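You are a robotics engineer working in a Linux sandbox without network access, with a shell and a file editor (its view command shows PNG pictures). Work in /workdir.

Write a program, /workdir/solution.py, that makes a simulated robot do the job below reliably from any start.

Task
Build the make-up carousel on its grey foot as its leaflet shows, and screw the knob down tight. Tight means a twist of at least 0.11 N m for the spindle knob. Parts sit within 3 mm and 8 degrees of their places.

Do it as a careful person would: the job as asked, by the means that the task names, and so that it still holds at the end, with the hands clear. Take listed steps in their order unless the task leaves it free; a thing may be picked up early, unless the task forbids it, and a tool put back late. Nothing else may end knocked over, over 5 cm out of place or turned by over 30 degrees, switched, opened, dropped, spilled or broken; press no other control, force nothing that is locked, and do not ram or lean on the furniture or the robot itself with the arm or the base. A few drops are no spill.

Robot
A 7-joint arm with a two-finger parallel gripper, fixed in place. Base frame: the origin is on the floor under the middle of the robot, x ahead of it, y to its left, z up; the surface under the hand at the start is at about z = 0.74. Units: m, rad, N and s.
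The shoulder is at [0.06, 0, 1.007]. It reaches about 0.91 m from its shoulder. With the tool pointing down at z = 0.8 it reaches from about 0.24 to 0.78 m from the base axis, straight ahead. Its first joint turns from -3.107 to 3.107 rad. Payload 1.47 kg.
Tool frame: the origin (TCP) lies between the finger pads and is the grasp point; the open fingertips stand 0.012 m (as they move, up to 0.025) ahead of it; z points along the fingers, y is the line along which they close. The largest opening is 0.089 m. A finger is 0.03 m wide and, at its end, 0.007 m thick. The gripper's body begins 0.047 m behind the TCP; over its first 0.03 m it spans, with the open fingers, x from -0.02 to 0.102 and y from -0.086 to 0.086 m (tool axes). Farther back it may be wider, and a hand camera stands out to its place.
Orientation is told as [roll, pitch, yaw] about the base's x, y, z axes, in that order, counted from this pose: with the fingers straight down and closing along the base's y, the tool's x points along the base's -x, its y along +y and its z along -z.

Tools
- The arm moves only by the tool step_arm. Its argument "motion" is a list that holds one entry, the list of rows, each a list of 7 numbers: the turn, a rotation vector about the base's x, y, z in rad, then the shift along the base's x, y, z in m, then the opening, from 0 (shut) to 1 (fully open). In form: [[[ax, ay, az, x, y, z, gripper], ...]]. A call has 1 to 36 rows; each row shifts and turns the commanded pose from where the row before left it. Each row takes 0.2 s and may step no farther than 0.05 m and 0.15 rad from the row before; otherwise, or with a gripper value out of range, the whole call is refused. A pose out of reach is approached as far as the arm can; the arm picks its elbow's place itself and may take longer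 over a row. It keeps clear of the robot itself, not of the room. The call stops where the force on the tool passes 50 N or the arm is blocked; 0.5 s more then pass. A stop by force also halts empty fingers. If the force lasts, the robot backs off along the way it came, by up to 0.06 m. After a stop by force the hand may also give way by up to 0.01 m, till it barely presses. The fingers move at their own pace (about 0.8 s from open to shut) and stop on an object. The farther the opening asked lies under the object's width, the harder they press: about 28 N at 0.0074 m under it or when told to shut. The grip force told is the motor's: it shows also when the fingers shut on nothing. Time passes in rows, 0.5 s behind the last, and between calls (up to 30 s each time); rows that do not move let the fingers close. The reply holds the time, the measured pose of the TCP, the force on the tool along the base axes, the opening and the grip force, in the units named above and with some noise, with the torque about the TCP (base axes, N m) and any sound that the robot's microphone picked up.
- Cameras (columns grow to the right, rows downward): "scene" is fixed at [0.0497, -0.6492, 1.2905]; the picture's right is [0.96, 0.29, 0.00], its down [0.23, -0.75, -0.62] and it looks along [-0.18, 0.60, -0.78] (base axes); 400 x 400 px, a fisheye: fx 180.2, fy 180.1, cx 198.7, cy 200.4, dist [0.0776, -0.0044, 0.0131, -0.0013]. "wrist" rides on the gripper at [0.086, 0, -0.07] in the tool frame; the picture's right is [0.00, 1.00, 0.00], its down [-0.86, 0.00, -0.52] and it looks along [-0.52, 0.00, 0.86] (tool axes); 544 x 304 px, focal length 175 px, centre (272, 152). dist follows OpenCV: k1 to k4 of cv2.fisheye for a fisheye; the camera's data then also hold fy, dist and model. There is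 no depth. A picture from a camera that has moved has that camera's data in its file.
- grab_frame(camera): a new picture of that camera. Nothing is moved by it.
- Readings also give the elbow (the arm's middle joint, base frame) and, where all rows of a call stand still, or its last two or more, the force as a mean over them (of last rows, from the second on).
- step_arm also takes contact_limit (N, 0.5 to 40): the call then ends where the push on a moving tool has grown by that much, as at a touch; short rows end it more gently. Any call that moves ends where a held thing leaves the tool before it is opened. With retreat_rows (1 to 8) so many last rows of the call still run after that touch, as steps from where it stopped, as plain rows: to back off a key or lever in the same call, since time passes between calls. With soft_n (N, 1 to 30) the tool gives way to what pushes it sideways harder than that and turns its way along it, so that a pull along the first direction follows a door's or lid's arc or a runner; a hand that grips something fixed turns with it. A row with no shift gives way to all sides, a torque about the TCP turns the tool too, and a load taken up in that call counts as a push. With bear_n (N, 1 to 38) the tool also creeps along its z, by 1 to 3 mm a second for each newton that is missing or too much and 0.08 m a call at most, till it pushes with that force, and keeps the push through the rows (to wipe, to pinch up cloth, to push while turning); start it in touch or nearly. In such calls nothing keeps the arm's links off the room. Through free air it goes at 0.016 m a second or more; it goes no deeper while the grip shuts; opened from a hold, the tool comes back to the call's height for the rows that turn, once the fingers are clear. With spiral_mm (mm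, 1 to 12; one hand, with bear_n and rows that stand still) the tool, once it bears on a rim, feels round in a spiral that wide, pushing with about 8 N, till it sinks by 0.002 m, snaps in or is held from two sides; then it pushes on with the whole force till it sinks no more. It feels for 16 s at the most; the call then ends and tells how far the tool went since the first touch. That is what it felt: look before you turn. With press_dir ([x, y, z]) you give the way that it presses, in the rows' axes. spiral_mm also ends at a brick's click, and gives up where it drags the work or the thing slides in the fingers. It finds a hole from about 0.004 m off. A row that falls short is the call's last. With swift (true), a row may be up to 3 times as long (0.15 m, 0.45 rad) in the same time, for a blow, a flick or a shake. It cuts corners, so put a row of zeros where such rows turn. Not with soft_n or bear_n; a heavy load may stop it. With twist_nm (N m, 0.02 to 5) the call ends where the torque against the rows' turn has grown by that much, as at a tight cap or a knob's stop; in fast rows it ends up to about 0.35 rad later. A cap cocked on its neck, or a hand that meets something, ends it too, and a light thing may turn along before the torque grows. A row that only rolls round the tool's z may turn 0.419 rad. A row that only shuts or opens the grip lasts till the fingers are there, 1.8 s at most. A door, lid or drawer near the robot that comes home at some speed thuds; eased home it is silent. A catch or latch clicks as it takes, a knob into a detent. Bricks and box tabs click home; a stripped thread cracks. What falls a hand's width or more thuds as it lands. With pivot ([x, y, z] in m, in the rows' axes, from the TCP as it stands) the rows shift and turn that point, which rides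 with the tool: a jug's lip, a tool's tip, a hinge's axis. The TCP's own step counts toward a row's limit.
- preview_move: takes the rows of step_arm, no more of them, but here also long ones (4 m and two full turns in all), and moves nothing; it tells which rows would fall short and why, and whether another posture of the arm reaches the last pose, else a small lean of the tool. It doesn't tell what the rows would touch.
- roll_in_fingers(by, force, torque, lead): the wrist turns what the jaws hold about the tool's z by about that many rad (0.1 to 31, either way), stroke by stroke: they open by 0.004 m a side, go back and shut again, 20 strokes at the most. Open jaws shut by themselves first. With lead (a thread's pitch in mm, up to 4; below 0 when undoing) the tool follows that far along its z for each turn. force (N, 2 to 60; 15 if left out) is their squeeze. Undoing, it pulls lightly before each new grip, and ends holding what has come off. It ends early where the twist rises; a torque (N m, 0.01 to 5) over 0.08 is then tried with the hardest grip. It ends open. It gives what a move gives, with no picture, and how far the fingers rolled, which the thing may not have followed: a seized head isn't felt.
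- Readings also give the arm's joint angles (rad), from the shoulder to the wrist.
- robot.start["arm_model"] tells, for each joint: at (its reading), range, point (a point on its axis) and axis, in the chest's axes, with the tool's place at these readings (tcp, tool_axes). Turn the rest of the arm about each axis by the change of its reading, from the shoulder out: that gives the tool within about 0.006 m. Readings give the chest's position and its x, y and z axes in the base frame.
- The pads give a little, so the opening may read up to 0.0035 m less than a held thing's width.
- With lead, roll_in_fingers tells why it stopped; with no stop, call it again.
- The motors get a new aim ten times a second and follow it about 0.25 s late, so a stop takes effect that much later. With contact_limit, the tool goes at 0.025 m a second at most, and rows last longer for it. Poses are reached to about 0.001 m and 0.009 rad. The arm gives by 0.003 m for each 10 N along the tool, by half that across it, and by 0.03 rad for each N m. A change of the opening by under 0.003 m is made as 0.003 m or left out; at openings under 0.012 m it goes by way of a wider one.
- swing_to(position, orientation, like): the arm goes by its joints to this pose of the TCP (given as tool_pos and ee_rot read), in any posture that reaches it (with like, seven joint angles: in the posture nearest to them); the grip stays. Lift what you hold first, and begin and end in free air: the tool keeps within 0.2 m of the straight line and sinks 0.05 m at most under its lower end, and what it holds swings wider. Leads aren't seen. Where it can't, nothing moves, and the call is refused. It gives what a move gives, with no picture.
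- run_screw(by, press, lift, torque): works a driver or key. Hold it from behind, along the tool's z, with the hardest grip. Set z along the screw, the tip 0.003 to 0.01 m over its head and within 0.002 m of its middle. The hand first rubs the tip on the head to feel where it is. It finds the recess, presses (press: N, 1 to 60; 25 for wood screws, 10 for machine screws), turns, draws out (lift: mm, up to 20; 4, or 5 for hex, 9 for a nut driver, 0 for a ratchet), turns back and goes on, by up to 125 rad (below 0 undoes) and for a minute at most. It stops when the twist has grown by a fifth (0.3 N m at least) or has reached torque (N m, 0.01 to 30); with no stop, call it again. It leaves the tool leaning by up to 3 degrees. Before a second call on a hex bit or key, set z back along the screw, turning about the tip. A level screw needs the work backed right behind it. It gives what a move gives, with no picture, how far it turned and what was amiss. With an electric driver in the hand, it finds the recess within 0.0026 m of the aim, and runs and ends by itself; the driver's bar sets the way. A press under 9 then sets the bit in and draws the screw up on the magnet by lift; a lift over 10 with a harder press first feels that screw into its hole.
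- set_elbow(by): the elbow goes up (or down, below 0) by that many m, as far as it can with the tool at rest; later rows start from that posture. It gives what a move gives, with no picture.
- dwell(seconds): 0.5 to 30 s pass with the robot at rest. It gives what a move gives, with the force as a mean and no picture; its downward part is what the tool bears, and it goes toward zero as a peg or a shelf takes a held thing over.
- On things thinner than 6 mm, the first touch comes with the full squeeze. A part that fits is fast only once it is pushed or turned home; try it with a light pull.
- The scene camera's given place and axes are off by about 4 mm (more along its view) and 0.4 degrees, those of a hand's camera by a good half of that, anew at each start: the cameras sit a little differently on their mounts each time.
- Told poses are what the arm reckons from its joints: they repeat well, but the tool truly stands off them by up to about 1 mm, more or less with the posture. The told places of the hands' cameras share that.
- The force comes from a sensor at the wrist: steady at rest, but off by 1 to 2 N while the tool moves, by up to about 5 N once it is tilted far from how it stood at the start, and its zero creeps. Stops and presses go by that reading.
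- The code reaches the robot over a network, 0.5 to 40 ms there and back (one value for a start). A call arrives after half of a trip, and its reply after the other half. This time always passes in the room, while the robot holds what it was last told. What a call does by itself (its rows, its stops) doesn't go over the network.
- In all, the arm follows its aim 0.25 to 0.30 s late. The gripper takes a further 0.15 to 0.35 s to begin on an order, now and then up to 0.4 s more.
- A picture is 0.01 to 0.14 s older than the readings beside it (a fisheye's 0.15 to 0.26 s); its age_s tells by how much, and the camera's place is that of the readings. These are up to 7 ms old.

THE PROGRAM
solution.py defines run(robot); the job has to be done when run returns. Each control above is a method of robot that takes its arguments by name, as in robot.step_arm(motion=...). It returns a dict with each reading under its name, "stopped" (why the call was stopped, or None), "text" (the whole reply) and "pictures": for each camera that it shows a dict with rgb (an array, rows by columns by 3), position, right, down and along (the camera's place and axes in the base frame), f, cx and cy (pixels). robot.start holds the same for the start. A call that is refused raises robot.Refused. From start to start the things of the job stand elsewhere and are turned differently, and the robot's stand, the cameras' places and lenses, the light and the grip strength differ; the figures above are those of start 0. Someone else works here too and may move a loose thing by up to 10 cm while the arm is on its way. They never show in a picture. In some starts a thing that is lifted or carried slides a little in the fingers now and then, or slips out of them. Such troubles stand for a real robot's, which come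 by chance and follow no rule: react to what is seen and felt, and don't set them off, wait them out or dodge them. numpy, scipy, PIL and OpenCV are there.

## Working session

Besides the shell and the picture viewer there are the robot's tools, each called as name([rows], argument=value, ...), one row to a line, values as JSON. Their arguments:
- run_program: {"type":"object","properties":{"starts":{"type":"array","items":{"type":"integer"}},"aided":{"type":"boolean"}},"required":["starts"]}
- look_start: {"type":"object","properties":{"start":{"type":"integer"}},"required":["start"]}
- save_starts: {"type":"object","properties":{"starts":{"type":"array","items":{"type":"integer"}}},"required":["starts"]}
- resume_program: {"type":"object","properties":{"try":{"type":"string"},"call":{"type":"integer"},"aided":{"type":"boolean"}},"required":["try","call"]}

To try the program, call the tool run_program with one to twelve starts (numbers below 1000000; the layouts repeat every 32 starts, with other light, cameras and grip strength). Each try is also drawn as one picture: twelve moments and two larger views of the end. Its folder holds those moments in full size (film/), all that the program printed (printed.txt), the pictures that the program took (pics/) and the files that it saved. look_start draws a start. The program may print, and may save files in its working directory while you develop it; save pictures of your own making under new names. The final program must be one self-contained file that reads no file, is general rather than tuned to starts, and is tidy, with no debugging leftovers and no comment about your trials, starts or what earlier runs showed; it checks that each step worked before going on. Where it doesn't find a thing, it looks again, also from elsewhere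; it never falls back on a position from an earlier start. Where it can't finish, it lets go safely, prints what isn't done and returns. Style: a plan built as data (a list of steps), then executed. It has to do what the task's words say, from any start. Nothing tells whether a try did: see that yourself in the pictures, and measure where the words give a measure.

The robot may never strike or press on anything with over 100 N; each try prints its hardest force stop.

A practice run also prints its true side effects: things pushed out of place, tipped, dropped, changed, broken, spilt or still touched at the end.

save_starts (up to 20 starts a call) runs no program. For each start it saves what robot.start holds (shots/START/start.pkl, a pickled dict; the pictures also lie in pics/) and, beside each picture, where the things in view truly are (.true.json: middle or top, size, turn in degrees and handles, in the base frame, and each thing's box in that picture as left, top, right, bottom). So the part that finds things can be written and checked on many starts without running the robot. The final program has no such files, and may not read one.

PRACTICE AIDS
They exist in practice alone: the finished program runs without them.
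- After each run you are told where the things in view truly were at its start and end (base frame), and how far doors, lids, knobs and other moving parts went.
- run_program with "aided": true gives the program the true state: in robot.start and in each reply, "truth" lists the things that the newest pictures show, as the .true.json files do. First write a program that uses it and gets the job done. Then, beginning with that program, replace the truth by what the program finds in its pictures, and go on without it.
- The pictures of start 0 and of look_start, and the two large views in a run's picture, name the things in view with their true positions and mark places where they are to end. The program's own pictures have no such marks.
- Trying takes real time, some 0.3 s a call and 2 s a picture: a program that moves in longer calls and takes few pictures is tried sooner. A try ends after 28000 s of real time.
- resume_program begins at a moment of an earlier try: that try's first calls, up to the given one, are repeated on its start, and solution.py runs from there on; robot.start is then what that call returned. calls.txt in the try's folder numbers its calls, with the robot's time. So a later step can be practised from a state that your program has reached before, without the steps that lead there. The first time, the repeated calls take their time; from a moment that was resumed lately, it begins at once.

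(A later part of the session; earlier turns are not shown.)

```bash
cd /workdir && cat src/e1_scene.py src/e2_locate.py src/f1_grasp.py
```

```text
# ---------------------------------------------------------------- finding things on the table

RACK_FLOOR, RACK_TOP, RIM = 5.0, 16.0, 8.0


class Grid:
    """Square cells over a piece of the table."""

    def __init__(self, middle, half, cell):
        self.cell, self.count = cell, 2 * int(half / cell) + 1
        self.corner = np.array(middle[:2], float) - cell * (self.count // 2)
        self.places = self.corner + cell * np.stack(np.meshgrid(*[np.arange(self.count)] * 2), -1)

    def cells(self, points):
        column, row = np.moveaxis(np.clip(np.round((points[..., :2] - self.corner) / self.cell).astype(int), 0, self.count - 1), -1, 0)
        return row, column

    def distances(self, point):
        return np.linalg.norm(self.places - point[:2], axis=-1)

    def distances_from(self, thing):
        """How far each cell is from what the thing covers, seen from above."""
        outline = cv2.convexHull(np.int32(self.cells(thing.pose(thing.shape.corners))[::-1]).T.copy())
        return self.cell * cv2.distanceTransform(cv2.fillConvexPoly(np.ones((self.count,) * 2, np.uint8), outline, 0), cv2.DIST_L2, 5)

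    def best(self, score):
        return self.places.reshape(-1, 2)[score.argmax()]

    def lay(self, view, image, height):
        """The image as it lies on the level plane that high over the table."""
        plane = np.c_[[self.cell, 0, 0], [0, self.cell, 0], np.r_[self.corner, TABLE + height] - view.pose.p]
        local = view.pose.R.T @ plane
        lens = np.array([[view.focal, 0, view.centre[0]], [0, view.focal, view.centre[1]], [0, 0, 1]])
        laid = cv2.warpPerspective(image.astype(np.float32), lens @ local, (self.count,) * 2, flags=cv2.INTER_LINEAR | cv2.WARP_INVERSE_MAP)
        steps = np.arange(self.count)
        return laid * (local[2, 0] * steps + local[2, 1] * steps[:, None] + local[2, 2] > 1)

    def agreed(self, views, test, height):
        """How much the views agree on a colour that passes the test at that height; near and steep views count most."""
        total = weight = 0.0
        for view in views:
            drop = max(view.pose.p[2] - TABLE - height, 1.0)
            share = self.lay(view, view.clear, height) * drop / np.hypot(self.distances(view.pose.p), drop) ** 3 * 400 ** 2
            total, weight = total + share * self.lay(view, view.image(test), height), weight + share
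        return (total / (weight + 0.15)).astype(np.float32)

    def mean_over(self, values, region):
        """The mean of values over a region about each cell; the region is a test of x and y."""
        x, y = np.meshgrid(*[self.cell * np.arange(-int(110 / self.cell), int(110 / self.cell) + 1)] * 2)
        kernel = region(x, y).astype(np.float32)
        rim = min(np.flatnonzero(kernel.any(0) | kernel.any(1))[0], len(kernel) - 1 - np.flatnonzero(kernel.any(0) | kernel.any(1))[-1])
        kernel = kernel[rim:len(kernel) - rim, rim:len(kernel) - rim]
        return cv2.filter2D(values, -1, kernel / kernel.sum())


def band(inner, outer, sector=None):
    def region(x, y):
        inside = (np.hypot(x, y) >= inner) & (np.hypot(x, y) <= outer)
        return inside if sector is None else inside & (np.abs(wrap(np.arctan2(y, x) - sector * np.pi / 4)) < 0.5)
    return region


def strip(yaw, x0, x1, y0, y1):
    def region(x, y):
        along, across = x * np.cos(yaw) + y * np.sin(yaw), y * np.cos(yaw) - x * np.sin(yaw)
        return (along >= x0) & (along <= x1) & (across >= y0) & (across <= y1)
    return region


# For each round part: its material, the height of its face, the ring that shows the material and the ring that does not.
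FACES = {
    FOOT: (Colour.grey, 12, (0, 64), (76, 88)), DISH: (Colour.green, 12, (0, 80), (92, 102)), DECK: (Colour.green, 10, (0, 66), (76, 84)),
    CUP: (Colour.pink, 45, (0, 18), (25, 32)), COLUMN: (Colour.white, 86, (7, 18), (24, 31)), COLLAR: (Colour.black, 10, (6, 13), (18, 25)),
    KNOB: (Colour.brass, 25, (0, 12), (20, 27)), BALL: (Colour.steel, 11, (0, 5.5), (11, 17))}


def likeness(grid, views, shape, table, lift=0.0):
    """For each cell, how much the views look as if the shape stood there (lift above the table), and with which yaw."""
    if shape is DIVIDER:
        white, rack = grid.agreed(views, Colour.white, 65), grid.agreed(views, Colour.brown, RACK_TOP)
        yaws = np.arange(32) * np.pi / 16
        scores = [grid.mean_over(white, strip(yaw, -34, 8, -2.5, 2.5))
                  - np.maximum(grid.mean_over(white, strip(yaw, -34, 8, 8, 16)), grid.mean_over(white, strip(yaw, -34, 8, -16, -8)))
                  - 0.3 * grid.mean_over(white, strip(yaw, -54, -40, -3, 3)) for yaw in yaws]
        scores = [score * step(grid.mean_over(rack, strip(yaw, -40, 40, -18, 18)), 0.0, 0.25) for score, yaw in zip(scores, yaws)]
        return np.max(scores, 0), yaws[np.argmax(scores, 0)]
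    material, height, inner, outer = FACES[shape]
    face, wood = grid.agreed(views, material, height + lift) * table, grid.agreed(views, Colour.wood, 0) * table
    round_it = np.sort([grid.mean_over(face, band(*outer, sector)) for sector in range(8)], 0)
    score = grid.mean_over(face, band(*inner)) - (round_it[-2:] if shape is BALL else round_it[-5:]).mean(0)
    about = band(shape.radius + 6, shape.radius + 36)
    in_the_open = step(grid.mean_over(wood, about) / (grid.mean_over(table, about) + 0.01), 0.1, 0.35)
    return score * in_the_open * grid.mean_over(table, band(0, 9)) ** 2, np.zeros(score.shape)


def table_top(grid, views):
    """The cells of the table: the rectangle about the largest stretch of wood, less its rim."""
    patches, count = ndimage.label(ndimage.binary_opening(grid.agreed(views, Colour.wood, 0) > 0.5, np.ones((3, 3))))
    table = np.zeros(patches.shape, np.uint8)
    if count:
        largest = patches == 1 + np.bincount(patches.ravel())[1:].argmax()
        outline = cv2.boxPoints(cv2.minAreaRect(np.argwhere(largest)[:, ::-1].astype(np.float32)))
        cv2.fillConvexPoly(table, np.round(outline).astype(np.int32), 1)
    return cv2.erode(table, disc(round(RIM / grid.cell))).astype(np.float32)


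def obstacle_heights(grid, views):
    """For each cell, the lowest height at which the views see past it, to the table or to a low wooden block."""
    heights = np.full((grid.count,) * 2, 300.0, np.float32)
    for level in (280, 250, 220, 200, 180, 160, 140, 120, 100, 85, 70, 55, 45, 35, 25, RACK_TOP):
        past = [(np.maximum(view.image(Colour.wood), view.image(Colour.brown)) > 0.5) * view.clear for view in views]
        heights[sum(grid.lay(view, image, level) for view, image in zip(views, past)) > 1.5] = level
    heights[(grid.agreed(views, Colour.wood, 0) > 0.5) & (grid.agreed(views, Colour.brown, RACK_TOP) < 0.3)] = 0
    return heights


# ---------------------------------------------------------------- finding a part that may lie in any way

PLATES = (FOOT, DISH, DECK)
ANY_WAY = (4, 4, 4, 0.15, 0.15, 0.15)
ORIENTATIONS = Rotation.create_group("I").as_matrix() @ turn([0.2, 0.13, 0.0])
FLIPS = [np.diag(signs) for signs in ((1, 1, 1), (1, -1, -1), (-1, -1, 1), (-1, 1, -1))]
AT_REST = FLIPS[:2] + [turn(np.pi / 2 * toward(k * np.pi / 6)) for k in range(12)]


def evidence(view, shape, known):
    """For each pixel: 1 where it shows the shape's material and no known thing explains that, -1 where the shape cannot be."""
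    material = cv2.dilate(step(view.image(Colour.glint), 0, 0.6), disc(4)) if shape is BALL else view.image(MAY_BE[shape.material])
    gain = 2 * material - 1
    for thing in known:
        covered = view.covered_by(thing)
        if covered.any():
            stands_out = thing.shape in PLATES and material[covered].mean() < 0.4
            gain[covered] = np.clip(gain[covered], -0.3, float(stands_out))
    return gain * view.clear


def likely_spots(grid, views, gains, shape, allowed):
    """The points over the grid at which the views agree best on something unexplained, the likeliest first."""
    heights = np.arange(3, 35 if shape is BALL else 170, 5)
    patch = band(0, min(0.7 * shape.radius, 25))
    scores = np.array([grid.mean_over(sum(grid.lay(view, gain, height) for view, gain in zip(views, gains)), patch) for height in heights])
    score = scores.max(0) * allowed
    while score.max() > 0.3:
        place = grid.best(score)
        yield np.r_[place, TABLE + heights[scores.argmax(0).flat[score.argmax()]]]
        score[grid.distances(place) < shape.radius + 20] = 0


def overlap(views, gains, points):
    """The evidence within the outline of the points, summed over the views."""
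    total = 0.0
    for view, gain in zip(views, gains):
        outline = cv2.convexHull(np.int32(8 * np.clip(view.project(points)[0], 0, np.subtract(gain.shape[::-1], 1))))
        left, top, width, height = cv2.boundingRect(outline // 8)
        mask = cv2.fillConvexPoly(np.zeros((height, width), np.float32), outline - [8 * left, 8 * top], 1.0, shift=3)
        total += float(np.vdot(mask, gain[top:top + height, left:left + width]))
    return total


def outline_poses(views, gains, shape, spot):
    """Poses near the spot in which the shape's outline covers the evidence well."""
    centre = Pose(-shape.height / 2 * UP)
    corners, arm = centre(shape.corners), np.hypot(shape.radius, shape.height / 2)

    def merit(pose):
        points = pose(corners)
        return overlap(views, gains, points) - 30 * max(0.0, TABLE - 1 - points[:, 2].min())

    def climb(best, size):
        for _ in range(5):
            before = best
            for nudge in size * np.vstack([np.eye(6), -np.eye(6)]):
                pose = Pose(best[1].p + nudge[:3], turn(1.5 * nudge[3:] / arm) @ best[1].R)
                best = max(best, (merit(pose), pose), key=lambda option: option[0])
            if best is before:
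                break
        return best

    options = [(merit(Pose(spot, R)), Pose(spot, R)) for R in ORIENTATIONS]
    for count, size in ((40, 0.16), (16, 0.08), (8, 0.04), (6, 0.02)):
        options = sorted([climb(option, size * arm) for option in sorted(options, key=lambda option: -option[0])[:count]], key=lambda option: -option[0])
    poses = [pose @ Pose(R=flip) for _, pose in options[:3] for flip in FLIPS[:4 if shape is DIVIDER else 2]]
    if shape in (KNOB, CUP, COLLAR):  # their outlines are nearly the same from all sides
        poses += [Pose(poses[0].p, R) for R in AT_REST]
    return [pose @ centre for pose in poses]


def best_fit(views, shape, poses, others, slack=ANY_WAY, reaches=(5, 4) + REACHES):
    """Fits the shape from each of the poses; gives the part that the views confirm best, and the share of its edges that they show."""
    options = []
    for thing in (Thing(shape, pose) for pose in poses):
        (move,), (support,) = fit(views, [[thing]], slack, others, reaches, Pose(thing.middle))
        options.append((thing.carried_by(move), support))
    return max(options, key=lambda option: option[1])


def locate(views, gains, shape, spot, others):
    """The part near the spot as the views show it, and the share of its edges that they confirm."""
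    thing, support = best_fit(views, shape, outline_poses(views, gains, shape, spot), others)
    if shape.order == 4:
        turns = [yaw * thing.pose.R[:, 2] for yaw in np.arange(15) * np.pi / 30]
        return best_fit(views, shape, [search(views, [thing], 1, turns, others) @ thing.pose], others)
    return thing, support


def locate_ball(views, gains, spot):
    """The ball near the spot, and how clearly it shows; its glint seems to lie half its radius over its middle."""
    grid, heights = Grid(spot, 20, 1.0), np.arange(12, 36, 2)
    glints = [cv2.GaussianBlur(cv2.dilate(view.image(Colour.glint) * (gain > 0), disc(1)), (0, 0), 1.5) for view, gain in zip(views, gains)]
    seen = np.sort([[grid.lay(view, glint, height) for view, glint in zip(views, glints)] for height in heights], 1)
    scores = (seen[:, :-1].sum(1) + 0.3 * seen[:, -1]) / (len(views) - 0.7)
    level = scores.max((1, 2)).argmax()
    lift = heights[level] - 1.5 * BALL.radius
    return Thing(BALL, standing(grid.best(scores[level]), 0.0, TABLE + lift * (lift > 3))), scores.max()


# ---------------------------------------------------------------- choosing poses for the hand

class Grip(NamedTuple):
    width: float  # of what lies between the pads
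    play: float  # how much wider the jaws stand on the way in
    squeeze: float  # how much narrower they are told to shut
    level: float  # the height of the gripped spot on the part
    depth: float  # how far the fingertips reach below that spot
    rim: float = 0.0  # the radius of the wall, for parts that are taken by their wall


GRIPS = {
    BALL: Grip(16, 14, 9, 8, 6), DISH: Grip(3, 15, 3, 16, 9, 83.5), COLUMN: Grip(39, 18, 9, 73, 15),
    DIVIDER: Grip(4, 14, 4, 48, 12), DECK: Grip(3, 14, 3, 12, 5, 67.9), COLLAR: Grip(27.5, 16, 9, 6, 4.2),
    KNOB: Grip(29.6, 16, 9, 18, 8), CUP: Grip(38, 16, 9, 36, 11)}
LENGTHWISE, CROSSWISE = Grip(71.5, 13, 9, 28, 8), Grip(59.7, 14, 9, 30, 8)  # for a divider that lies flat
HEADINGS = np.arange(24) * np.pi / 12
STRAIGHT = [(0.0, slide) for slide in (0, -9, 9)]  # ways to take a part: the pitch and the slide
STYLES = STRAIGHT + [(pitch, 0) for pitch in np.radians([-12, 12, -24, 24, -36, 36, -46, 46, -56])] + [(0.63, 7), (0.8, 3), (-0.8, -6)]
MARGINS, CRAMPED = (-6, -2, 2, 4, 8, 12, 18), (np.inf, 24.0, 15.0, 8.0, 3.0, 1.0, 0.3, 0.0)
CARRY_HEIGHT, LOOK_HEIGHT, CLEARANCE, MOST_ROLL, MOST_LEAN = 175.0, 130.0, 28.0, 0.6, 1.05
MOST_AZIMUTH = 1.75  # farther back, the arm comes near the mast of its stand


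def grip_of(held):
    """The grip for a part that is given in the tool's axes."""
    return (LENGTHWISE, GRIPS[DIVIDER], CROSSWISE)[np.abs(held.pose.R[1]).argmax()] if held.shape is DIVIDER else GRIPS[held.shape]


def uphill(across):
    """The steepest direction in the plane of pads that close along across."""
    return unit(UP - across[2] * across + 1e-9)


def pinches(thing):
    """The ways to pinch a thing: the grip, the spot between the pads and the line along which they close."""
    grip, pose = GRIPS[thing.shape], thing.pose
    if thing.shape is DIVIDER:
        for side in (1, -1):
            yield grip, thing.middle + (grip.level - DIVIDER.height / 2) * uphill(pose.R[:, 1]), side * pose.R[:, 1]
            if abs(pose.R[2, 1]) > 0.4:
                yield LENGTHWISE, pose(LENGTHWISE.level * UP), side * pose.R[:, 0]
                yield CROSSWISE, pose([-8, 0, CROSSWISE.level]), side * pose.R[:, 2]
    elif pose.tilt < 1 or not grip.rim:
        level_line = bearing(pose.R[2]) + np.pi / 2 if pose.tilt > 0.01 else 0.0
        for across in np.array([pose.R @ toward(level_line + heading) for heading in HEADINGS]):
            for side in (-1, 1) if grip.rim else (0,):
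                yield grip, pose(grip.level * UP) + side * grip.rim * across, across


def grasps(thing, pitch, slide=0.0):
    """The tool poses that take the thing with the fingers swung by pitch and slid sideways along their pads."""
    sine, lowest = abs(np.sin(pitch)), max(TABLE, thing.heights[0])
    for grip, spot, across in pinches(thing):
        if abs(across[2]) < MOST_ROLL:
            depth = min(grip.depth, spot[2] - lowest - 0.7)
            inset = min(15.0, max(depth, 0.0) / max(2 * sine, 1e-6))
            pad = [np.sign(pitch) * (15 - inset), 0, fingertip(grip.width) - (depth - inset * sine) / np.cos(pitch)]
            R = np.c_[np.cross(uphill(across), across), across, -uphill(across)] @ turn([0, -pitch, 0])
            yield Pose(spot - R @ pad + slide * (2.2 if grip is GRIPS[DIVIDER] else 1) * R[:, 0], R)


def resting_poses(places, upright, held):
    """The poses in which a held part can be put down at the places, standing or else lying."""
    rest, shape = Pose(), held.shape
    if not upright:
        axis = held.pose.R[:, 0 if grip_of(held) is CROSSWISE else 2]
        askew = np.arctan2(axis[0], -axis[2])
        tipped = held.carried_by(Pose(R=hand_axes(0.0, np.copysign(np.pi / 2, askew) - askew)))
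        rest = tipped.pose.shifted(-np.r_[tipped.middle[:2], tipped.heights[0]])
    hand = (rest @ held.pose.inverse())(hand_points(grip_of(held).width))
    fall = 3.0 if upright and shape.height > shape.radius else 12.0  # allowed where the fingertips reach the table first
    rest = rest.raised(np.clip(1.0 - hand[:, 2].min(), 0, fall))
    return [standing(place, yaw) @ rest for place in places for yaw in HEADINGS]


def fingertips_on(point):
    """The tool poses in which the shut fingers touch the point from above."""
    for heading in HEADINGS:
        for pitch, roll in ((0, 0), (0.2, 0), (0.4, 0), (-0.2, 0), (0, 0.3), (0, -0.3)):
            R = hand_axes(heading, pitch, roll)
            yield Pose(point - R @ [-15 * np.sign(R[2, 0].round(3)), -7 * np.sign(R[2, 1].round(3)), fingertip(0.0)], R)


@lru_cache
def hand_points(*openings):
    blocks = {block for opening in openings for block in hand_blocks(opening)}
    return np.vstack([block_points(block, 5.0 if block[1][4] > -150 else 10.0) for block in blocks])


def forearm_points(pose):
    wrist = Posture(pose).wrist
    along = unit(SHOULDER - wrist)
    across = unit(np.cross(along, UP))
    distance, angle = [values.reshape(-1, 1) for values in np.meshgrid(np.arange(-50, 250, 10.0), np.linspace(-1.5, 1.5, 17))]
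    return wrist + distance * along + 62 * (np.sin(angle) * across - np.cos(angle) * UP)


class Room:
    """How high all that stands on the table is, widened by each of the margins; below zero, what is only roughly known shrinks."""

    def __init__(self, grid, ground, things, bad_poses):
        self.grid, self.bad_poses, known = grid, bad_poses, np.zeros_like(ground)
        for thing in things:
            points = thing.points
            np.maximum.at(known, grid.cells(points), points[:, 2] + 1 - TABLE)
        self.widened = [cv2.dilate(np.maximum(ground, known), disc(round(margin / grid.cell))) if margin > 0
                        else np.maximum(cv2.erode(ground, disc(round(-margin / grid.cell))) + margin, known) for margin in MARGINS]

    def gap(self, points):
        """By how many of the margins the points stay clear."""
        cells, above = self.grid.cells(points), points[:, 2] - TABLE
        return sum(bool((heights[cells] < above).all()) for heights in self.widened)

    def is_roomy(self, pose):
        """Whether the open hand can stand there, well clear of everything."""
        return Posture(pose).allowed(5) and self.gap(np.vstack([pose(hand_points(FULL_OPENING)), forearm_points(pose)])) == len(MARGINS)

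    def lifted(self, way, points, floor):
        """The way, raised till the points (in the tool's axes) pass well over everything and no lower than floor; it never dips."""
        needs = []
        for pose in way:
            moved = np.vstack([pose(points), forearm_points(pose)])
            needs.append(pose.p[2] + (np.maximum(self.widened[-1][self.grid.cells(moved)] + CLEARANCE, floor) + TABLE - moved[:, 2]).max())
        needs = ndimage.maximum_filter1d(needs, 3)
        needs[0], needs[-1] = max(needs[0], way[0].p[2]), max(needs[-1], way[-1].p[2])
        heights = np.minimum(np.maximum.accumulate(needs), np.maximum.accumulate(needs[::-1])[::-1])
        return [pose.at_height(z) for pose, z in zip(way, heights)]

    def cost(self, pose, hand, top):
        """How awkward it is for the hand to come straight down to the pose from the height top."""
        low, high = Posture(pose), Posture(pose.at_height(top))
        if not (low.allowed(0) and high.allowed(0)) or -pose.R[2, 2] < np.cos(MOST_LEAN):
            return np.inf
        cramped = CRAMPED[self.gap(np.vstack([pose(hand), forearm_points(pose)]))]
        failed = sum(np.linalg.norm(bad.p - pose.p) < 40 and np.trace(bad.R.T @ pose.R) > 2.7 for bad in self.bad_poses)
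        strained = (0.15 * abs(low.hand_roll) + 3 * max(0.0, abs(low.hand_roll) - 2.6) + 2 * max(0.0, abs(low.forearm_roll) - 1)
                    + 0.1 * max(0.0, 15 - min(low.spare, high.spare)) + 10 * max(0.0, abs(azimuth(pose.p)) - MOST_AZIMUTH))
        return cramped + strained + 5 * failed + 8 * abs(pose.R[2, 1])

    def grasp_cost(self, tool, grip):
        return self.cost(tool, hand_points(grip.width, grip.width + grip.play), max(tool.p[2] + LOOK_HEIGHT, TABLE + 200))

    def seat_costs(self, held, seats):
        """How awkward it is to bring a held part down to each of the seats, which are poses of the part."""
        width, back = grip_of(held).width, held.pose.inverse()
        hand = hand_points(width, width + 8)
        return np.array([self.cost(seat @ back, hand, TABLE + CARRY_HEIGHT + (seat @ back).p[2] - seat.p[2]) for seat in seats])

    def righting_cost(self, lying):
        """How awkward it is to take a lying part with the hand leaning toward its top, so that it can then be stood up."""
        tools = [tool for pitch in (-0.8, 0.8) for tool in grasps(lying, pitch) if tool.R[:, 2] @ lying.pose.R[:, 2] < -0.6]
        return min([50.0] + [self.grasp_cost(tool, grip_of(lying.carried_by(tool.inverse()))) for tool in tools])
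```

```bash
cd /workdir && cat src/f2_scene.py src/z_debug.py
```

```text
# ---------------------------------------------------------------- what is known of the table

KIT = {DISH: 1, DECK: 1, CUP: 4, COLUMN: 1, DIVIDER: 4, COLLAR: 1, KNOB: 1, BALL: 6}
LIKELY = {FOOT: 0.6, DISH: 0.62, DECK: 0.35, CUP: 0.45, COLUMN: 0.42, DIVIDER: 0.3, COLLAR: 0.3, KNOB: 0.3, BALL: 0.25}
CONFIRMED, FAIR, CLEAR = 0.14, 0.3, 0.42  # shares of a thing's edges that pictures show


def round_the_axis(radius, z, degrees):
    return [Pose(R=spin(angle)) @ Pose([radius, 0, z]) for angle in np.radians(degrees)]


def yaw_turns(yaws):
    return [yaw * UP for yaw in yaws]


def nearest(views, point, count):
    shown = [view for view in views if view.shows(view.project(point[None])[0]).all()] or views
    return sorted(shown, key=lambda view: apart(view.pose.p, point))[:count]


def glint_at(view, ball):
    """How clearly the view shows the glint of a steel ball there."""
    pixels, depth = view.project(ball.middle[None])
    offsets = 5 * view.focal / depth[0] * (np.argwhere(disc(4)) / 4 - 1)
    return float(view.pick(view.image(Colour.glint), pixels + offsets).max())


def hidden(thing, view, others):
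    """Whether much of the thing is out of view or behind the others."""
    points = thing.points[::1 + len(thing.shape.cloud) // 100]
    offsets = points - view.pose.p
    met = [depths(view.pose.p, unit(offsets), other) < np.linalg.norm(offsets, axis=1) for other in others]
    if met and np.any(met, 0).mean() > (0.25 if thing.shape is BALL else 0.6):
        return True
    return view.shows(view.project(points)[0]).mean() < (0.7 if thing.shape is BALL else 0.25)


class Scene:
    def __init__(self):
        self.carousel = None  # the pose of the foot; once the column is on, it turns with the column
        self.built = [Thing(FOOT, Pose())]  # in the carousel's axes
        self.loose = []
        self.lost = None  # a part that has gone astray, as it was last known
        self.mistakes, self.missed = [], []  # things that a close look did not find, and those that a passing look did not
        self.bad_poses = []  # tool poses that did not work
        self.grid = self.table = self.ground = self.fixtures = None  # ground and fixtures: the heights of all else, now and at first

    def has(self, shape):
        return sum(thing.shape is shape for thing in self.built)

    def in_seat(self, step):
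        return next((thing for thing in self.built if thing.shape is step.shape and apart(thing.pose.p, step.seat.p) < 5), None)

    def turn_carousel_to(self, yaw):
        """Turns the carousel's axes, while all that is built stays where it is."""
        change = Pose(R=spin(yaw - self.carousel.yaw))
        self.carousel, self.built = self.carousel @ change, [thing.carried_by(change.inverse()) for thing in self.built]

    def placed(self):
        """The parts of the carousel that may show."""
        return [thing.carried_by(self.carousel) for thing in self.built if thing.shape is not BALL or not self.has(DISH)]

    def things(self):
        return self.loose + self.placed()

    def missing(self, shape):
        return KIT[shape] - sum(thing.shape is shape for thing in self.loose + self.built)

    def neighbours(self, thing):
        """What may hide edges of a thing or show beside them."""
        return [other for other in self.things() if other is not thing and apart(other.pose.p, thing.pose.p) < 130]

    def room(self, but=None, more=()):
        return Room(self.grid, self.ground, [thing for thing in self.things() if thing is not but] + list(more), self.bad_poses)

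    def on_table(self, grid):
        return self.table[self.grid.cells(grid.places)]

    def gone(self, thing, view):
        """Whether the view shows the bare table where the thing should be."""
        wood, material = view.share(thing, Colour.wood), view.share(thing, MAY_BE[thing.shape.material])
        if wood is None:
            return False
        bare = min(wood, 1.05 - material) > 0.27 if thing.shape in (*PLATES, CUP) else wood - 4 * material > 0.5
        others = [other for other in self.things() if apart(other.pose.p, thing.pose.p) > 15 and thing.shape not in PLATES]
        return bare and not hidden(thing, view, others)

    def moved(self, views):
        """The things that one of the views misses, but for those that were missed before and then found in their place."""
        return [thing for thing in self.loose + self.placed()[:1] if thing not in self.missed and any(self.gone(thing, view) for view in views)]

    def update(self, views):
        """Takes the table, the carousel, the loose parts and all else that is in the way from views of the whole table."""
        self.grid = self.grid or Grid(self.carousel.p, 720, 2.0)
        coarse = Grid(self.grid.corner + 720, 720, 4.0)
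        cells = coarse.cells(self.grid.places)
        self.table = table_top(coarse, views)[cells]
        heights = obstacle_heights(coarse, views)[cells] * self.table
        self.loose = [thing for thing in self.loose if not any(self.gone(thing, view) for view in views)]
        self.find_carousel(views)
        self.find_parts(views, cv2.erode(heights, disc(6)) < 200)
        for thing in self.things():
            spread = self.grid.distances_from(thing) < (22 if thing.shape is DIVIDER else 10)
            before = RACK_TOP * (thing.shape is DIVIDER) if self.ground is None else np.minimum(self.ground[spread], RACK_TOP)
            heights[spread] = np.minimum(heights[spread], before)
        self.ground = cv2.morphologyEx(cv2.morphologyEx(heights, cv2.MORPH_CLOSE, disc(4)), cv2.MORPH_OPEN, disc(2))
        self.fixtures = self.ground if self.fixtures is None else np.minimum(self.fixtures, self.ground)

    def find_carousel(self, views, others=()):
        """Looks for the carousel about its last place, by the colour of its plates and then by its edges."""
        before = self.carousel
        grid, views = Grid(before.p, 250, 2.5), nearest(views, before.p, 4)
        starts, found = [(before, 5, 0.06 * np.arange(-2, 3))], [(CONFIRMED, before)]
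        for plate in [thing for thing in self.built if thing.shape in PLATES][self.has(DISH):]:
            score = likeness(grid, views, plate.shape, self.on_table(grid), plate.pose.p[2])[0] * (grid.distances(before.p) < 125)
            starts.append((standing(grid.best(score), before.yaw), 12, 0.07 * np.arange(-8, 9)))
        for start, span, yaws in starts:
            self.carousel = start
            found.append((self.fit_carousel(views, span, yaws, others), self.carousel))
        self.carousel = max(found, key=lambda option: option[0])[1]

    def fit_carousel(self, views, span, yaws, others=()):
        """Brings the carousel's pose up to date; tells what share of its edges the views confirm."""
        self.carousel = search(views, self.placed(), span, yaw_turns(yaws), others) @ self.carousel
        (move,), (support,) = fit(views, [self.placed()], (2, 2, 1e-3, 1e-5, 1e-5, 0.05), others, REACHES[2:])
        self.carousel = move @ self.carousel
        return support

    def find_parts(self, views, allowed):
        grid = Grid(self.carousel.p, 720, 2.5)
        allowed = allowed[self.grid.cells(grid.places)] * (grid.distances(SHOULDER) < 930)
        for shape in filter(self.missing, KIT):
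            score, yaws = likeness(grid, views, shape, self.on_table(grid))
            new = []
            for _ in range(self.missing(shape)):
                free = self.unclaimed(grid, score * allowed, shape)
                if free.max() > LIKELY[shape]:
                    new.append(Thing(shape, standing(grid.best(free), yaws.flat[free.argmax()], TABLE + RACK_FLOOR * (shape is DIVIDER))))
                    self.loose.append(new[-1])
            way = sum(thing.pose.R[:, 0] for thing in new)
            for thing in new if shape is not BALL else ():
                span, yaws_to_try = 9, np.arange(15) * np.pi / 30 if shape.order == 4 else (0, -0.1, 0.1)[:1 + 2 * shape.order]
                if shape is DIVIDER and thing.pose.R[:, 0] @ way < 0:  # all stand the same way round in their rack
                    thing.pose, span = thing.pose @ Pose(R=spin(np.pi)), 28
                thing.pose = self.fitted(thing, nearest(views, thing.pose.p, 4), span, yaws_to_try)[0]

    def unclaimed(self, grid, score, shape):
        """The score without the places that other things take up, and lowered where it has misled before."""
        score = score.copy()
        for thing in self.things():
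            if DIVIDER in (shape, thing.shape):
                score[grid.distances_from(thing) < (20 if shape is DIVIDER else shape.radius + 6)] = 0
            else:
                score[grid.distances(thing.middle) < shape.radius + thing.shape.radius - 4] = 0
        for thing in self.mistakes:
            score[grid.distances(thing.pose.p) < 12] *= 0.6 if thing.shape is shape else 1
        return score

    def fitted(self, thing, views, span, yaws=(0,)):
        """The thing's pose within span of where it was, and how well the views confirm it."""
        if thing.shape is BALL:
            grid = Grid(thing.pose.p, 60, 1.0)
            score = likeness(grid, views, BALL, self.on_table(grid))[0] * (grid.distances(thing.pose.p) < span + 3)
            if thing.pose.p[2] == TABLE and score.max() > 0.35:
                return standing(grid.best(score), thing.pose.yaw), score.max()
            return thing.pose, 0.4 * glint_at(views[-1], thing)
        others = self.neighbours(thing)
        thing = thing.carried_by(search(views, [thing], span, yaw_turns(yaws), others))
        (move,), (support,) = fit(views, [[thing]], others=others, reaches=REACHES[2:])
        return move @ thing.pose, support

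    def evidence(self, views, shape):
        """What the views show of a stray part; only pixels with the open table behind them count."""
        gains = []
        for view in views:
            rays = view.rays(np.indices(view.clear.shape)[::-1].reshape(2, -1).T)
            cells = {z: self.grid.cells(view.pose.p + rays * (TABLE + z - view.pose.p[2]) / np.minimum(rays[:, 2:], -0.05)) for z in (0, 30, 60, 100)}
            open_table = self.table[cells[0]] * np.all([self.fixtures[cells[z]] < z + 30 for z in cells], 0)
            gains.append(evidence(view, shape, self.things()) * open_table.reshape(view.clear.shape))
        return gains

    def stray_spots(self, shape, views, near, reach):
        grid = Grid(near, reach, 4.0)
        allowed = self.on_table(grid) * (grid.distances(near) < reach)
        return likely_spots(grid, views, self.evidence(views, shape), shape, allowed)

    def find_stray(self, shape, views, spot):
        """The part that the close views show near the spot, if any, and the share of its edges that they confirm."""
        gains = self.evidence(views, shape)
        if shape is BALL:
            return locate_ball(views, gains, spot)
        others = [thing for thing in self.things() if apart(thing.middle, spot) < 130 + shape.radius]
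        thing, support = locate(views, gains, shape, spot, others)
        if shape is COLLAR and thing.pose.tilt > np.pi / 2:  # it is the same either way up
            thing.pose = thing.pose @ Pose(shape.height * UP, FLIPS[1])
        if thing.pose.tilt < 0.05:
            thing.pose = standing(thing.middle, thing.pose.yaw, thing.pose.p[2])
        if thing.heights[0] < TABLE + 2:
            thing.pose = thing.pose.at_height(TABLE) if thing.pose.tilt == 0 else thing.pose.raised(TABLE - thing.heights[0])
        known = any(other.shape is shape and np.linalg.norm(other.middle - thing.middle) < 8 for other in others)
        return thing, support * (not known)

    def claim_seats(self, steps, views):
        """Looks for a missing part at each of the steps' seats that is thought to be empty; it may sit there, or stand askew."""
        for step in steps:
            if self.missing(step.shape) and not self.in_seat(step):
                self.built.append(Thing(step.shape, step.seat))
                if not self.seated(self.built[-1], views):
                    self.claim_askew(self.built.pop().carried_by(self.carousel), views)

    def claim_askew(self, part, views):
        if part.shape is not BALL:
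            tips = [np.zeros(3)] + [0.25 * toward(part.pose.yaw + k * np.pi / 2) for k in range(4)]
            poses = [Pose(part.middle + lift * UP, turn(tip)) @ Pose(-part.middle) @ part.pose for lift in (3, 10, 17) for tip in tips]
            thing, support = best_fit(views, part.shape, poses, self.placed())
            if support > FAIR:
                self.loose.append(thing)

    def seated(self, part, views):
        """Whether the views show a built part in its seat."""
        *others, part = [thing.carried_by(self.carousel) for thing in sorted(self.built, key=lambda thing: thing is part)]
        if part.shape is BALL:
            glints = [glint_at(view, part) for view in views if not hidden(part, view, others)]
            return bool(glints) and np.mean(glints) > 0.5
        poses = [part.pose.raised(lift) for lift in (0, 5, 10, 15)[:2 * len(views) - 1]]
        seen, support = best_fit(views, part.shape, poses, others, (2, 2, 3, 0.05, 0.05, 0.1), REACHES)
        return support > FAIR and apart(seen.middle, part.middle) < 2.5 and -4 < (seen.middle - part.middle)[2] < 2.5 and seen.pose.tilt < 0.07

    def open_space(self, but=None):
        """For each cell, how far it is from all that stands on the table and from the table's edge."""
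        free = (self.ground < 5) * self.table
        for thing in self.things():
            if thing is not but:
                free[self.grid.distances_from(thing) == 0] = 0
        return cv2.distanceTransform(np.uint8(free), cv2.DIST_L2, 3) * self.grid.cell

    def way_out(self, thing):
        """The short shift along the table that gives the thing the most room."""
        space, points = np.minimum(self.open_space(thing), 40), thing.points
        return max((35 * toward(heading) for heading in HEADINGS),
                   key=lambda shift: sum(np.sqrt(space[self.grid.cells(points + share * shift)]).mean() for share in (0.25, 0.5, 1)))

    def free_places(self, shape, near):
        """Places on the open table, well within reach and away from the carousel, the roomiest first."""
        grid, space = self.grid, self.open_space() - shape.radius
        merit = (np.minimum(space, 70) - 0.03 * grid.distances(near) - 0.5 * np.maximum(0, np.abs(grid.distances(SHOULDER) - 540) - 100)
                 - np.maximum(0, 190 + shape.radius - grid.distances(self.carousel.p)) - 1e3 * (space < 10))
        for _ in range(8):
            place = grid.best(merit)
            merit[grid.distances(place) < 40] = -np.inf
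            yield place


# ---- development only
import pickle, time, traceback, sys
np.set_printoptions(suppress=True, precision=2, linewidth=200)
SHOTS = []
STOP_ON_LOSS = True
NAMES = {shape.name: shape for shape in KIT}
def _fmt(x):
    if isinstance(x, Thing): return f"{x.shape.name} {_fmt(x.pose)}"
    if isinstance(x, Pose): return f"{x.p.round(2)} r{turn_vector(x.R).round(3).tolist()}"
    if isinstance(x, View) or (isinstance(x, list) and x and isinstance(x[0], View)): return ""
    if isinstance(x, (float, np.floating)): return f"{x:.2f}"
    return str(x)
def _truth(b, shape, near):
    T = [t for t in (getattr(b, 'truth', None) or []) if t['name'].split()[-1] == shape.name]
    if not T: return ""
    c = near(shape.height / 2 * UP)
    t = min(T, key=lambda t: np.linalg.norm(1000 * np.array(t['centre']) - c))
    return f" | err {(c - 1000 * np.array(t['centre'])).round(1)} mytilt {np.degrees(near.tilt):.0f} yaw {np.degrees(wrap(near.yaw - np.radians(t['yaw']), 2 * np.pi / shape.order)) if shape.order else 0:.0f} tilt {t['tilt']}"
def _note(b, *what):
    extra, s = "", b.scene
    if what[0] in ("sight", "stray", "set down"): extra = _truth(b, what[1].shape, what[1].pose)
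    if what[0] in ("gripped", "hold"): extra = _truth(b, what[1].shape, b.arm.pose @ what[1].pose)
    if what[0] == "carousel": extra = _truth(b, COLUMN if s.has(COLUMN) else FOOT, what[1] @ Pose(32 * UP * s.has(COLUMN)))
    if what[0] == "seated": extra = _truth(b, s.built[-1].shape, s.carousel @ s.built[-1].pose)
    if what[0] == "surveyed":
        extra = f"missing { {k.name: s.missing(k) for k in KIT if s.missing(k)} } moved {[t.shape.name for t in s.moved(what[1])]} carousel {_fmt(s.carousel)}"
        MAPS.append((len(SHOTS), s.ground.astype(np.uint16), s.table.astype(bool), s.grid.corner))
    if what[0] == "LOST": b.lost = what[1].shape.name
    if what[0] == "TROUBLE": extra = " || " + str([l for l in b.arm.reply["text"].splitlines() if "reach" in l or "stop" in l])[:200]
    LOG.write(f"[{b.arm.reply['clock']:.0f} #{len(SHOTS) - 1} c{CALLS[0]}] " + " ".join(map(_fmt, what)) + extra + "\n"); LOG.flush()
Builder.note = _note
_seated = Scene.seated
def _s(s, part, views):
    r = _seated(s, part, views)
    if not r or len(views) > 1: B.note("UNSEATED" if not r else "SEATED", part.shape.name, len(views), _truth(B, part.shape, s.carousel @ part.pose))
    return r
Scene.seated = _s
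MAPS = []
def _picture(b):
    r = b.robot.grab_frame(camera="wrist"); b.truth = r.get("truth")
    f = sys._getframe(1); tag = []
    while f and f.f_code.co_name != "carry_out": tag.append(f.f_code.co_name); f = f.f_back
    SHOTS.append(dict(pic=r["pictures"]["wrist"], truth=b.truth, tag=tag[:4], call=CALLS[0], reply={k: v for k, v in {**r, **b.arm.reply}.items() if k not in ("truth", "pictures", "text")}, state=_state(b)))
    return {**b.arm.reply, "pictures": r["pictures"]}
def _state(b):
    P = lambda p: (p.p.copy(), p.R.copy()); s = b.scene
    if not hasattr(b, "camera"): return None
    return dict(carousel=s.carousel and P(s.carousel), built=[(t.shape.name, P(t.pose)) for t in s.built], loose=[(t.shape.name, P(t.pose)) for t in s.loose],
                held=b.held and (b.held.shape.name, P(b.held.pose)), seat=P(b.camera.seat), wood=b.camera.wood, jaws=b.arm.jaws)
Builder.picture = _picture
_init = Builder.__init__
def _new(b, robot):
    global B
    B = b; _init(b, robot)
Builder.__init__ = _new
CALLS = [0]
class _Counting:
    def __init__(self, robot): self.robot = robot
    def __getattr__(self, name):
        value = getattr(self.robot, name)
        if name in ("start", "Refused"): return value
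        def call(**kw):
            try: r = value(**kw)
            except self.robot.Refused as e: LOG.write(f"   refused {name} {np.round(kw['position'], 2) if name == 'swing_to' else ''} {str(e)[-60:]}\n"); raise
            CALLS[0] += 1
            if r.get("sound") or "sound" in r.get("text", ""): LOG.write(f"   SOUND c{CALLS[0]} {[l for l in r['text'].splitlines() if 'sound' in l]}\n")
            return r
        return call
_run = run
def run(robot):
    global LOG
    LOG = open("log.txt", "w"); t0 = time.process_time()
    try: _run(_Counting(robot))
    except BaseException: print(traceback.format_exc()[-40:]); LOG.write(traceback.format_exc())
    LOG.write(f"cpu {time.process_time() - t0:.0f}\n")
    pickle.dump(dict(shots=SHOTS, maps=MAPS), open("shots.pkl", "wb"))
```

```bash
cd /workdir && sed -n 1,330p src/g_build.py
```

```text
# ---------------------------------------------------------------- the builder

SURVEY_HEIGHT = 1070.0
THREAD_PITCH = 1.25
CARRY_STRIDE = 22.0
UPRIGHT_REACH = 672.0  # how far from the shoulder a part can be carried with the fingers straight down
ATTEMPTS = 12
AWKWARD = 9.0  # a grasp that costs more is taken only for want of a better one


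def same_shape_turns(shape):
    return HEADINGS[::24 // shape.order] if shape.order else HEADINGS


class Builder:
    def __init__(self, robot):
        self.robot, self.arm, self.scene = robot, Arm(robot), Scene()
        self.held = None  # in the tool's axes
        self.surveys = 0
        self.camera = Camera(self.picture())

    def note(self, *what):
        pass

    # -------- looking

    def picture(self):
        return {**self.arm.reply, "pictures": self.robot.grab_frame(camera="wrist")["pictures"]}

    def look(self):
        return View(self.picture(), self.camera)

    def in_hand(self):
        return [self.held.carried_by(self.arm.pose)] if self.held else []

    def overview(self, radius, side):
        arm = self.arm
        if arm.aim.p[2] < SURVEY_HEIGHT - 20:
            arm.follow(line(arm.aim, arm.aim.at_height(SURVEY_HEIGHT)))
        for farther in (0, 50, 100):
            lean = np.interp(radius + farther, (380, 580), (0.15, 0.4))
            if arm.swing(polar(radius + farther, side, SURVEY_HEIGHT, hand_axes(side + np.pi, -lean))):
                break
        arm.rest()
        picture = self.picture()
        self.camera.learn_wood(picture["pictures"]["wrist"]["rgb"])
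        return picture

    def find_foot(self, step):
        """Looks to one side after the other till the foot shows."""
        first, pictures, grid = azimuth(self.arm.pose.p), [], Grid(SHOULDER, 900, 4.0)
        for radius in (380, 520):
            for side in first + np.radians([0, 30, 60, -30, -60, 90, 120, -90]):
                pictures.append(self.overview(radius, np.clip(side, -2.6, 2.6)))
                score, _ = likeness(grid, [View(picture, self.camera) for picture in pictures], FOOT, np.ones((grid.count,) * 2, np.float32))
                if score.max() > LIKELY[FOOT]:
                    self.scene.carousel = standing(grid.best(score))
                    return
        raise Trouble("the foot is not to be seen")

    def survey(self):
        """Looks over the table, each time from other places, for the parts and for what is in the way."""
        self.arm.jaws = FULL_OPENING
        middle, wider = azimuth(self.scene.carousel.p) + np.radians((0, 11, -11)[self.surveys % 3]), 1 + 0.15 * (self.surveys % 4 > 1)
        places = [(380, side) for side in (50, 20, -10, -40, -70)] + [(580, side) for side in (-60, -42, -24, -6, 12, 30)]
        pictures = [self.overview(radius, middle + wider * np.radians(side)) for radius, side in places]
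        views = [View(picture, self.camera) for picture in pictures]
        if not self.surveys:
            fit(views, [], reaches=(7, 6, 5, 4, 3, 2, 1.5), camera_slack=(3, 3, 3, 1e-6, 1e-6, 1e-6))
        self.surveys += 1
        self.scene.update(views)
        self.note("surveyed", views)
        return views

    def take_stock(self, step):
        """Finds all parts, then learns from the foot, the dish and the deck how the camera sits on its mount and how high the tool stands."""
        scene, views = self.scene, self.survey()
        if scene.moved(views) or any(map(scene.missing, KIT)):
            views = self.survey()
        close = []
        for angle in (np.pi, np.pi / 3, 5 * np.pi / 3):
            self.travel(Pose(scene.carousel.p + 190 * UP, hand_axes(azimuth(scene.carousel.p) + angle)))
            close.append(self.look())
            self.check_scene(close[-1])
        if scene.fit_carousel(close, 10, np.arange(12) * np.pi / 36) < CONFIRMED:
            raise Trouble("the foot does not show clearly")
        bodies = [scene.placed()] + [[Thing(thing.shape, scene.fitted(thing, views, 6)[0])] for thing in scene.loose if thing.shape in (DISH, DECK)]
        moves, support = fit(views + close, bodies, (3, 3, 3, 1e-5, 1e-5, 0.05), reaches=(3, 3, 2.5, 2.5, *REACHES[2:]),
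                             camera_slack=(2.5, 2.5, 2.5, 0.005, 0.005, 0.005))
        scene.carousel = (moves[0] @ scene.carousel).at_height(TABLE)
        self.arm.correct_height(np.clip(TABLE - 0.3 - np.median([move(things[0].pose.p)[2] for move, things in zip(moves, bodies)]), -3, 3))
        self.note("lift", self.arm.lift)
        self.note("carousel", scene.carousel, support[0])

    def look_round(self, point, distance, first=np.pi / 3):
        """Views of the point from three sides, each from about that far or as near as there is room."""
        room, side, views = self.scene.room(), azimuth(point), []
        self.arm.jaws = FULL_OPENING
        for angle in sorted(first + np.arange(3) * 2 * np.pi / 3, reverse=bool(self.arm.twist > np.pi)):
            axes = [turn(lean * toward(side - np.pi / 2)) @ hand_axes(side + angle) for lean in (0, 0.2, -0.2, 0.4, -0.4, 0.6, 0.8)]
            poses = [Pose(point - (distance + back) * R[:, 2], R) for back in (0, 40, 80, 120) for R in axes]
            for pose in islice((pose for pose in poses if room.is_roomy(pose)), 2):
                try:
                    self.travel(pose)
                except Trouble:
                    continue
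                views.append(self.look())
                break
        if len(views) < 2:
            raise Trouble("the camera cannot get there")
        return views

    def seek(self, shape, views, near, reach):
        """Has a close look wherever the views show something like a missing part."""
        best = (None, FAIR)
        for spot in islice(self.scene.stray_spots(shape, views, near, reach), 3):
            with suppress(Trouble):
                found = self.scene.find_stray(shape, self.look_round(spot, 70 + shape.radius, 0.7), spot)
                self.note("stray", *found, spot)
                best = max(best, found, key=lambda option: option[1])
            if best[1] > CLEAR:
                break
        if best[0]:
            self.scene.loose.append(best[0])

    def seek_lost(self):
        """Looks for a part where it went astray; one that fell over the carousel may have gone into a seat by itself."""
        scene, lost = self.scene, self.scene.lost
        if lost and scene.missing(lost.shape):
            steps = [step for step in PLAN if step.shape is lost.shape and step.action is Builder.put_in]
            over_carousel = apart(lost.middle, scene.carousel.p) < 100
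            place = scene.carousel(steps[0].seat.p[2] * UP) if over_carousel else np.r_[lost.middle[:2], TABLE + 20]
            views = self.look_round(place, 170)
            if over_carousel:
                scene.find_carousel(views)
                scene.claim_seats(steps, views)
            if scene.missing(lost.shape):
                self.seek(lost.shape, views, place, 170)

    def give_up_on(self, thing, why):
        self.scene.loose.remove(thing)
        self.scene.lost = thing
        raise Trouble(f"the {thing.shape.name} {why}")

    def check_scene(self, view):
        for thing in self.scene.moved([view]):
            self.scene.missed.append(thing)
            raise Trouble(f"the {thing.shape.name} is not where it was")

    def sight(self, thing, views):
        """Measures anew where a loose thing is: roughly in the first view, closely in the second."""
        scene, first = self.scene, len(views) == 1
        if hidden(thing, views[-1], scene.neighbours(thing)):
            return
        yaws = (0, -0.1, 0.1) if thing.shape.order and first else (0,)
        if thing.shape is DIVIDER:  # it takes both views to tell where it stands along its length
            pose, support = scene.fitted(thing, views, 6 if first else 11, yaws)
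        else:
            pose, support = scene.fitted(thing, views[-1:], 10 if first else 4, yaws)
        self.note("sight", Thing(thing.shape, pose), support)
        doubts = sum(other.shape is thing.shape and apart(other.middle, thing.middle) < 15 for other in scene.mistakes)
        least = CONFIRMED + 0.13 * 0.6 ** doubts * (not first and thing.shape not in (BALL, DIVIDER))  # a toppled part fits a little
        if support < least or scene.gone(Thing(thing.shape, pose), views[-1]):
            scene.mistakes.append(thing)
            self.give_up_on(thing, "is not where it was")
        thing.pose = pose
        self.check_scene(views[-1])

    def measure_carousel(self, view):
        scene, before = self.scene, self.scene.carousel
        support = scene.fit_carousel([view], 3, 0.06 * np.arange(-2, 3), self.in_hand())
        self.note("carousel", scene.carousel, support)
        if support < CONFIRMED or scene.gone(scene.placed()[0], view):
            scene.carousel = before
            raise Trouble("the carousel is not where it was")

    # -------- moving

    def carried_points(self):
        hand = hand_points(self.arm.jaws)
        return np.vstack([hand, self.held.pose(self.held.shape.cloud[::3])]) if self.held else hand

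    def travel(self, goal):
        """Up, over and down to the goal; a part is carried gently and no higher than the way asks for."""
        arm, room, points = self.arm, self.scene.room(), self.carried_points()
        for pull, share in ((None, 1), (0, 1), (100, 1), (0, 0.5), (100, 0.5), (0, 0), (100, 0), (200, 0)):
            corners = [arm.aim, goal]
            if pull is not None:  # a way round, nearer to the shoulder and with less of a lean
                radius = max(260.0, min(apart(pose.p, SHOULDER) for pose in corners) - pull)
                corners[1:1] = [polar(radius, azimuth(pose.p), pose.p[2], turn((share - 1) * heading_and_lean(pose.R)[1]) @ pose.R) for pose in corners]
            way = [arm.aim] + arc(arm.aim, corners[1], arm.twist)
            for here, there in zip(corners[1:], corners[2:]):
                way += arc(here, there, twist(here))
            way = room.lifted(way, points, 0.0 if self.held else CARRY_HEIGHT)
            if is_passable(way):
                arm.go(line(arm.aim, way[0]), slack=12.0)
                arm.straighten()
                stride = CARRY_STRIDE if self.held else ROW_SHIFT
                arm.go([pose for here, there in zip([arm.aim, *way[1:]], way[1:]) for pose in line(here, there, stride)], slack=12.0)
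                arm.straighten()
                return arm.go_straight(goal)
        raise Trouble("there is no clear way")

    # -------- taking a part

    def best_grasp(self, things, seats=None, styles=STYLES, more=()):
        """The cheapest (cost, thing, tool pose) that takes one of the things and, where seats tells them for a hold, also puts it there."""
        best, whole_room = (np.inf, None, None), self.scene.room()
        for thing in things:
            room, far = self.scene.room(thing, more), 0.1 * apart(thing.middle, self.scene.carousel.p) * (thing.shape is DIVIDER and len(things) > 1)
            for pitch, slide in styles:
                unusual, known, options = far + 4 * abs(pitch) * (thing.pose.tilt < 0.3) + 0.5 * (pitch != 0) + 0.3 * abs(slide), {}, []
                if unusual >= best[0]:
                    continue
                for tool in grasps(thing, pitch, slide):
                    held = thing.carried_by(tool.inverse())
                    options.append((unusual + room.grasp_cost(tool, grip_of(held)), tool, held))
                for cost, tool, held in sorted(options, key=lambda option: option[0]):
                    if cost >= best[0]:
                        break
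                    if seats:
                        key = tuple(np.round(np.r_[held.pose.p, held.pose.R[:, 2], held.pose.R[0] * thing.shape.order], 1))
                        if key not in known:
                            known[key] = whole_room.seat_costs(held, seats(held)).min() + 2 * (np.pi - held.pose.tilt) * (thing.pose.tilt >= 0.3)
                        cost += known[key]
                    if cost < best[0]:
                        best = (cost, thing, tool)
        return best

    def take(self, thing, tool):
        """Looks at the thing from high and from low, then grips it with the tool at about that pose and lifts it."""
        arm, scene, shape = self.arm, self.scene, thing.shape
        if tool is None:
            self.give_up_on(thing, "is out of the hand's reach")
        hold, grip = thing.pose.inverse() @ tool, grip_of(thing.carried_by(tool.inverse()))
        arm.jaws = grip.width + grip.play
        scene.bad_poses.append(tool)
        aside = 60 * tool.R[:, 1] * np.sign(tool.R[:, 1] @ (scene.carousel.p - tool.p)) * (grip is GRIPS[DIVIDER])
        self.travel(self.clear_above(tool.raised(LOOK_HEIGHT).shifted(aside)))
        views = [self.look()]
        self.sight(thing, views)
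        up = uphill(tool.R[:, 1])
        back = up * (thing.heights[1] + 14 - tool(hand_points(grip.width))[:, 2].min()) / up[2]
        above = (thing.pose @ hold).shifted(back)
        arm.go(line(arm.aim, above.at_height(arm.aim.p[2])) + line(above.at_height(arm.aim.p[2]), above))
        views.append(self.look())
        self.sight(thing, views)
        tool = thing.pose @ hold
        arm.go_straight(tool.shifted(back))
        touched = not arm.feel(tool, 5.0, 3.0)
        if touched: self.note("touched", arm.pose.p[2] - tool.p[2], arm.force, arm.reply["stopped"])
        if arm.pose.p[2] > tool.p[2] + min(grip.depth - 1.2, 5.0):
            self.give_up_on(thing, "is in the way of the fingers")
        if touched:
            arm.go_straight(arm.pose.raised(0.7))
        arm.set_jaws(grip.width - grip.squeeze)
        scene.loose.remove(thing)
        self.held = thing.carried_by(arm.pose.inverse())
        self.held.pose.p[1] -= 0 if grip.rim else self.held.pose(grip.level * UP)[1]
        self.check_opening()
        if shape is not BALL:
            self.measure_hold(self.look(), scene.neighbours(thing))
        arm.go_straight(arm.aim.raised(20), 7.0)
        self.check_opening()
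        scene.bad_poses.pop()

    def clear_above(self, pose):
        room = self.scene.room()
        return next((pose.raised(by) for by in range(0, 100, 20) if room.gap(pose.raised(by)(self.carried_points())) >= len(MARGINS) - 1), pose.raised(100))

    def measure_hold(self, view, others):
        """Finds where the closing fingers have pushed the part, which still stands where it stood."""
        gripped = self.held.carried_by(view.tool)
        slack = (0.3, 0.5, 1e-3, 1e-5, 1e-5, 0.01) if gripped.shape is DIVIDER else (2, 2, 1e-3, 1e-5, 1e-5, 0.05)
        if gripped.shape is not DIVIDER:
            gripped = gripped.carried_by(search([view], [gripped], 3, others=others))
        (move,), (support,) = fit([view], [[gripped]], slack, others, REACHES[2:], Pose(gripped.pose.p, spin(heading_and_lean(view.tool.R)[0])))
        self.held = gripped.carried_by(view.tool.inverse() @ move)
        self.note("gripped", self.held, support)

    def holds(self):
        return self.arm.opening > 1.2 and -3.0 < self.arm.opening - grip_of(self.held).width < 3.5

    def check_opening(self):
        if not self.holds():
            raise Trouble(f"the {self.held.shape.name} is not in the fingers")

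    def check_hold(self, view):
        """Follows the part where it has slid down in the fingers."""
        self.check_opening()
        if self.held.shape not in (BALL, DIVIDER):
            held, lifts = self.held.carried_by(view.tool), np.arange(-18, 4.1, 0.5)
            merits = height_merits(view, held, self.scene.placed(), lifts)
            lift = lifts[merits.argmax()]
            if abs(lift) > 2 and merits.max() > 1.1 * merits[np.abs(lifts) < 1.6].max():
                self.held = held.carried_by(view.tool.inverse() @ Pose(lift * UP))
            self.note("hold", self.held, lift, merits.max(), merits[np.abs(lifts) < 1.6].max())

    def let_go(self):
        grip, self.held = grip_of(self.held), None
        self.open_and_rise(grip)

    def open_and_rise(self, grip):
        self.arm.set_jaws(grip.width + 9)
        self.arm.go_straight(self.arm.aim.raised(30), 10.0)

    # -------- making room

    def set_down(self):
        """Stands the held part on a free spot of the table; where the hand cannot lean so far, it is laid on its side."""
        arm, scene, held = self.arm, self.scene, self.held
        room, places = scene.room(), list(scene.free_places(held.shape, arm.pose.p))
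        for upright in (True, False):
            seats = resting_poses(places, upright, held)
            costs = room.seat_costs(held, seats) + np.linspace(0, 1.5, len(seats))
            if costs.min() < np.inf:
                break
        else:
            raise Trouble(f"there is no room to set the {held.shape.name} down")
        if not upright:
            costs += [room.righting_cost(Thing(held.shape, seat)) if cost < np.inf else 0.0 for seat, cost in zip(seats, costs)]
        seat = seats[costs.argmin()]
        thing, tool = Thing(held.shape, seat.at_height(TABLE) if upright else seat), seat @ held.pose.inverse()
        self.travel(tool.raised(35))
        self.check_opening()
        arm.feel(tool.raised(-6), 3.0)
        self.let_go()
        scene.loose.append(thing)
```

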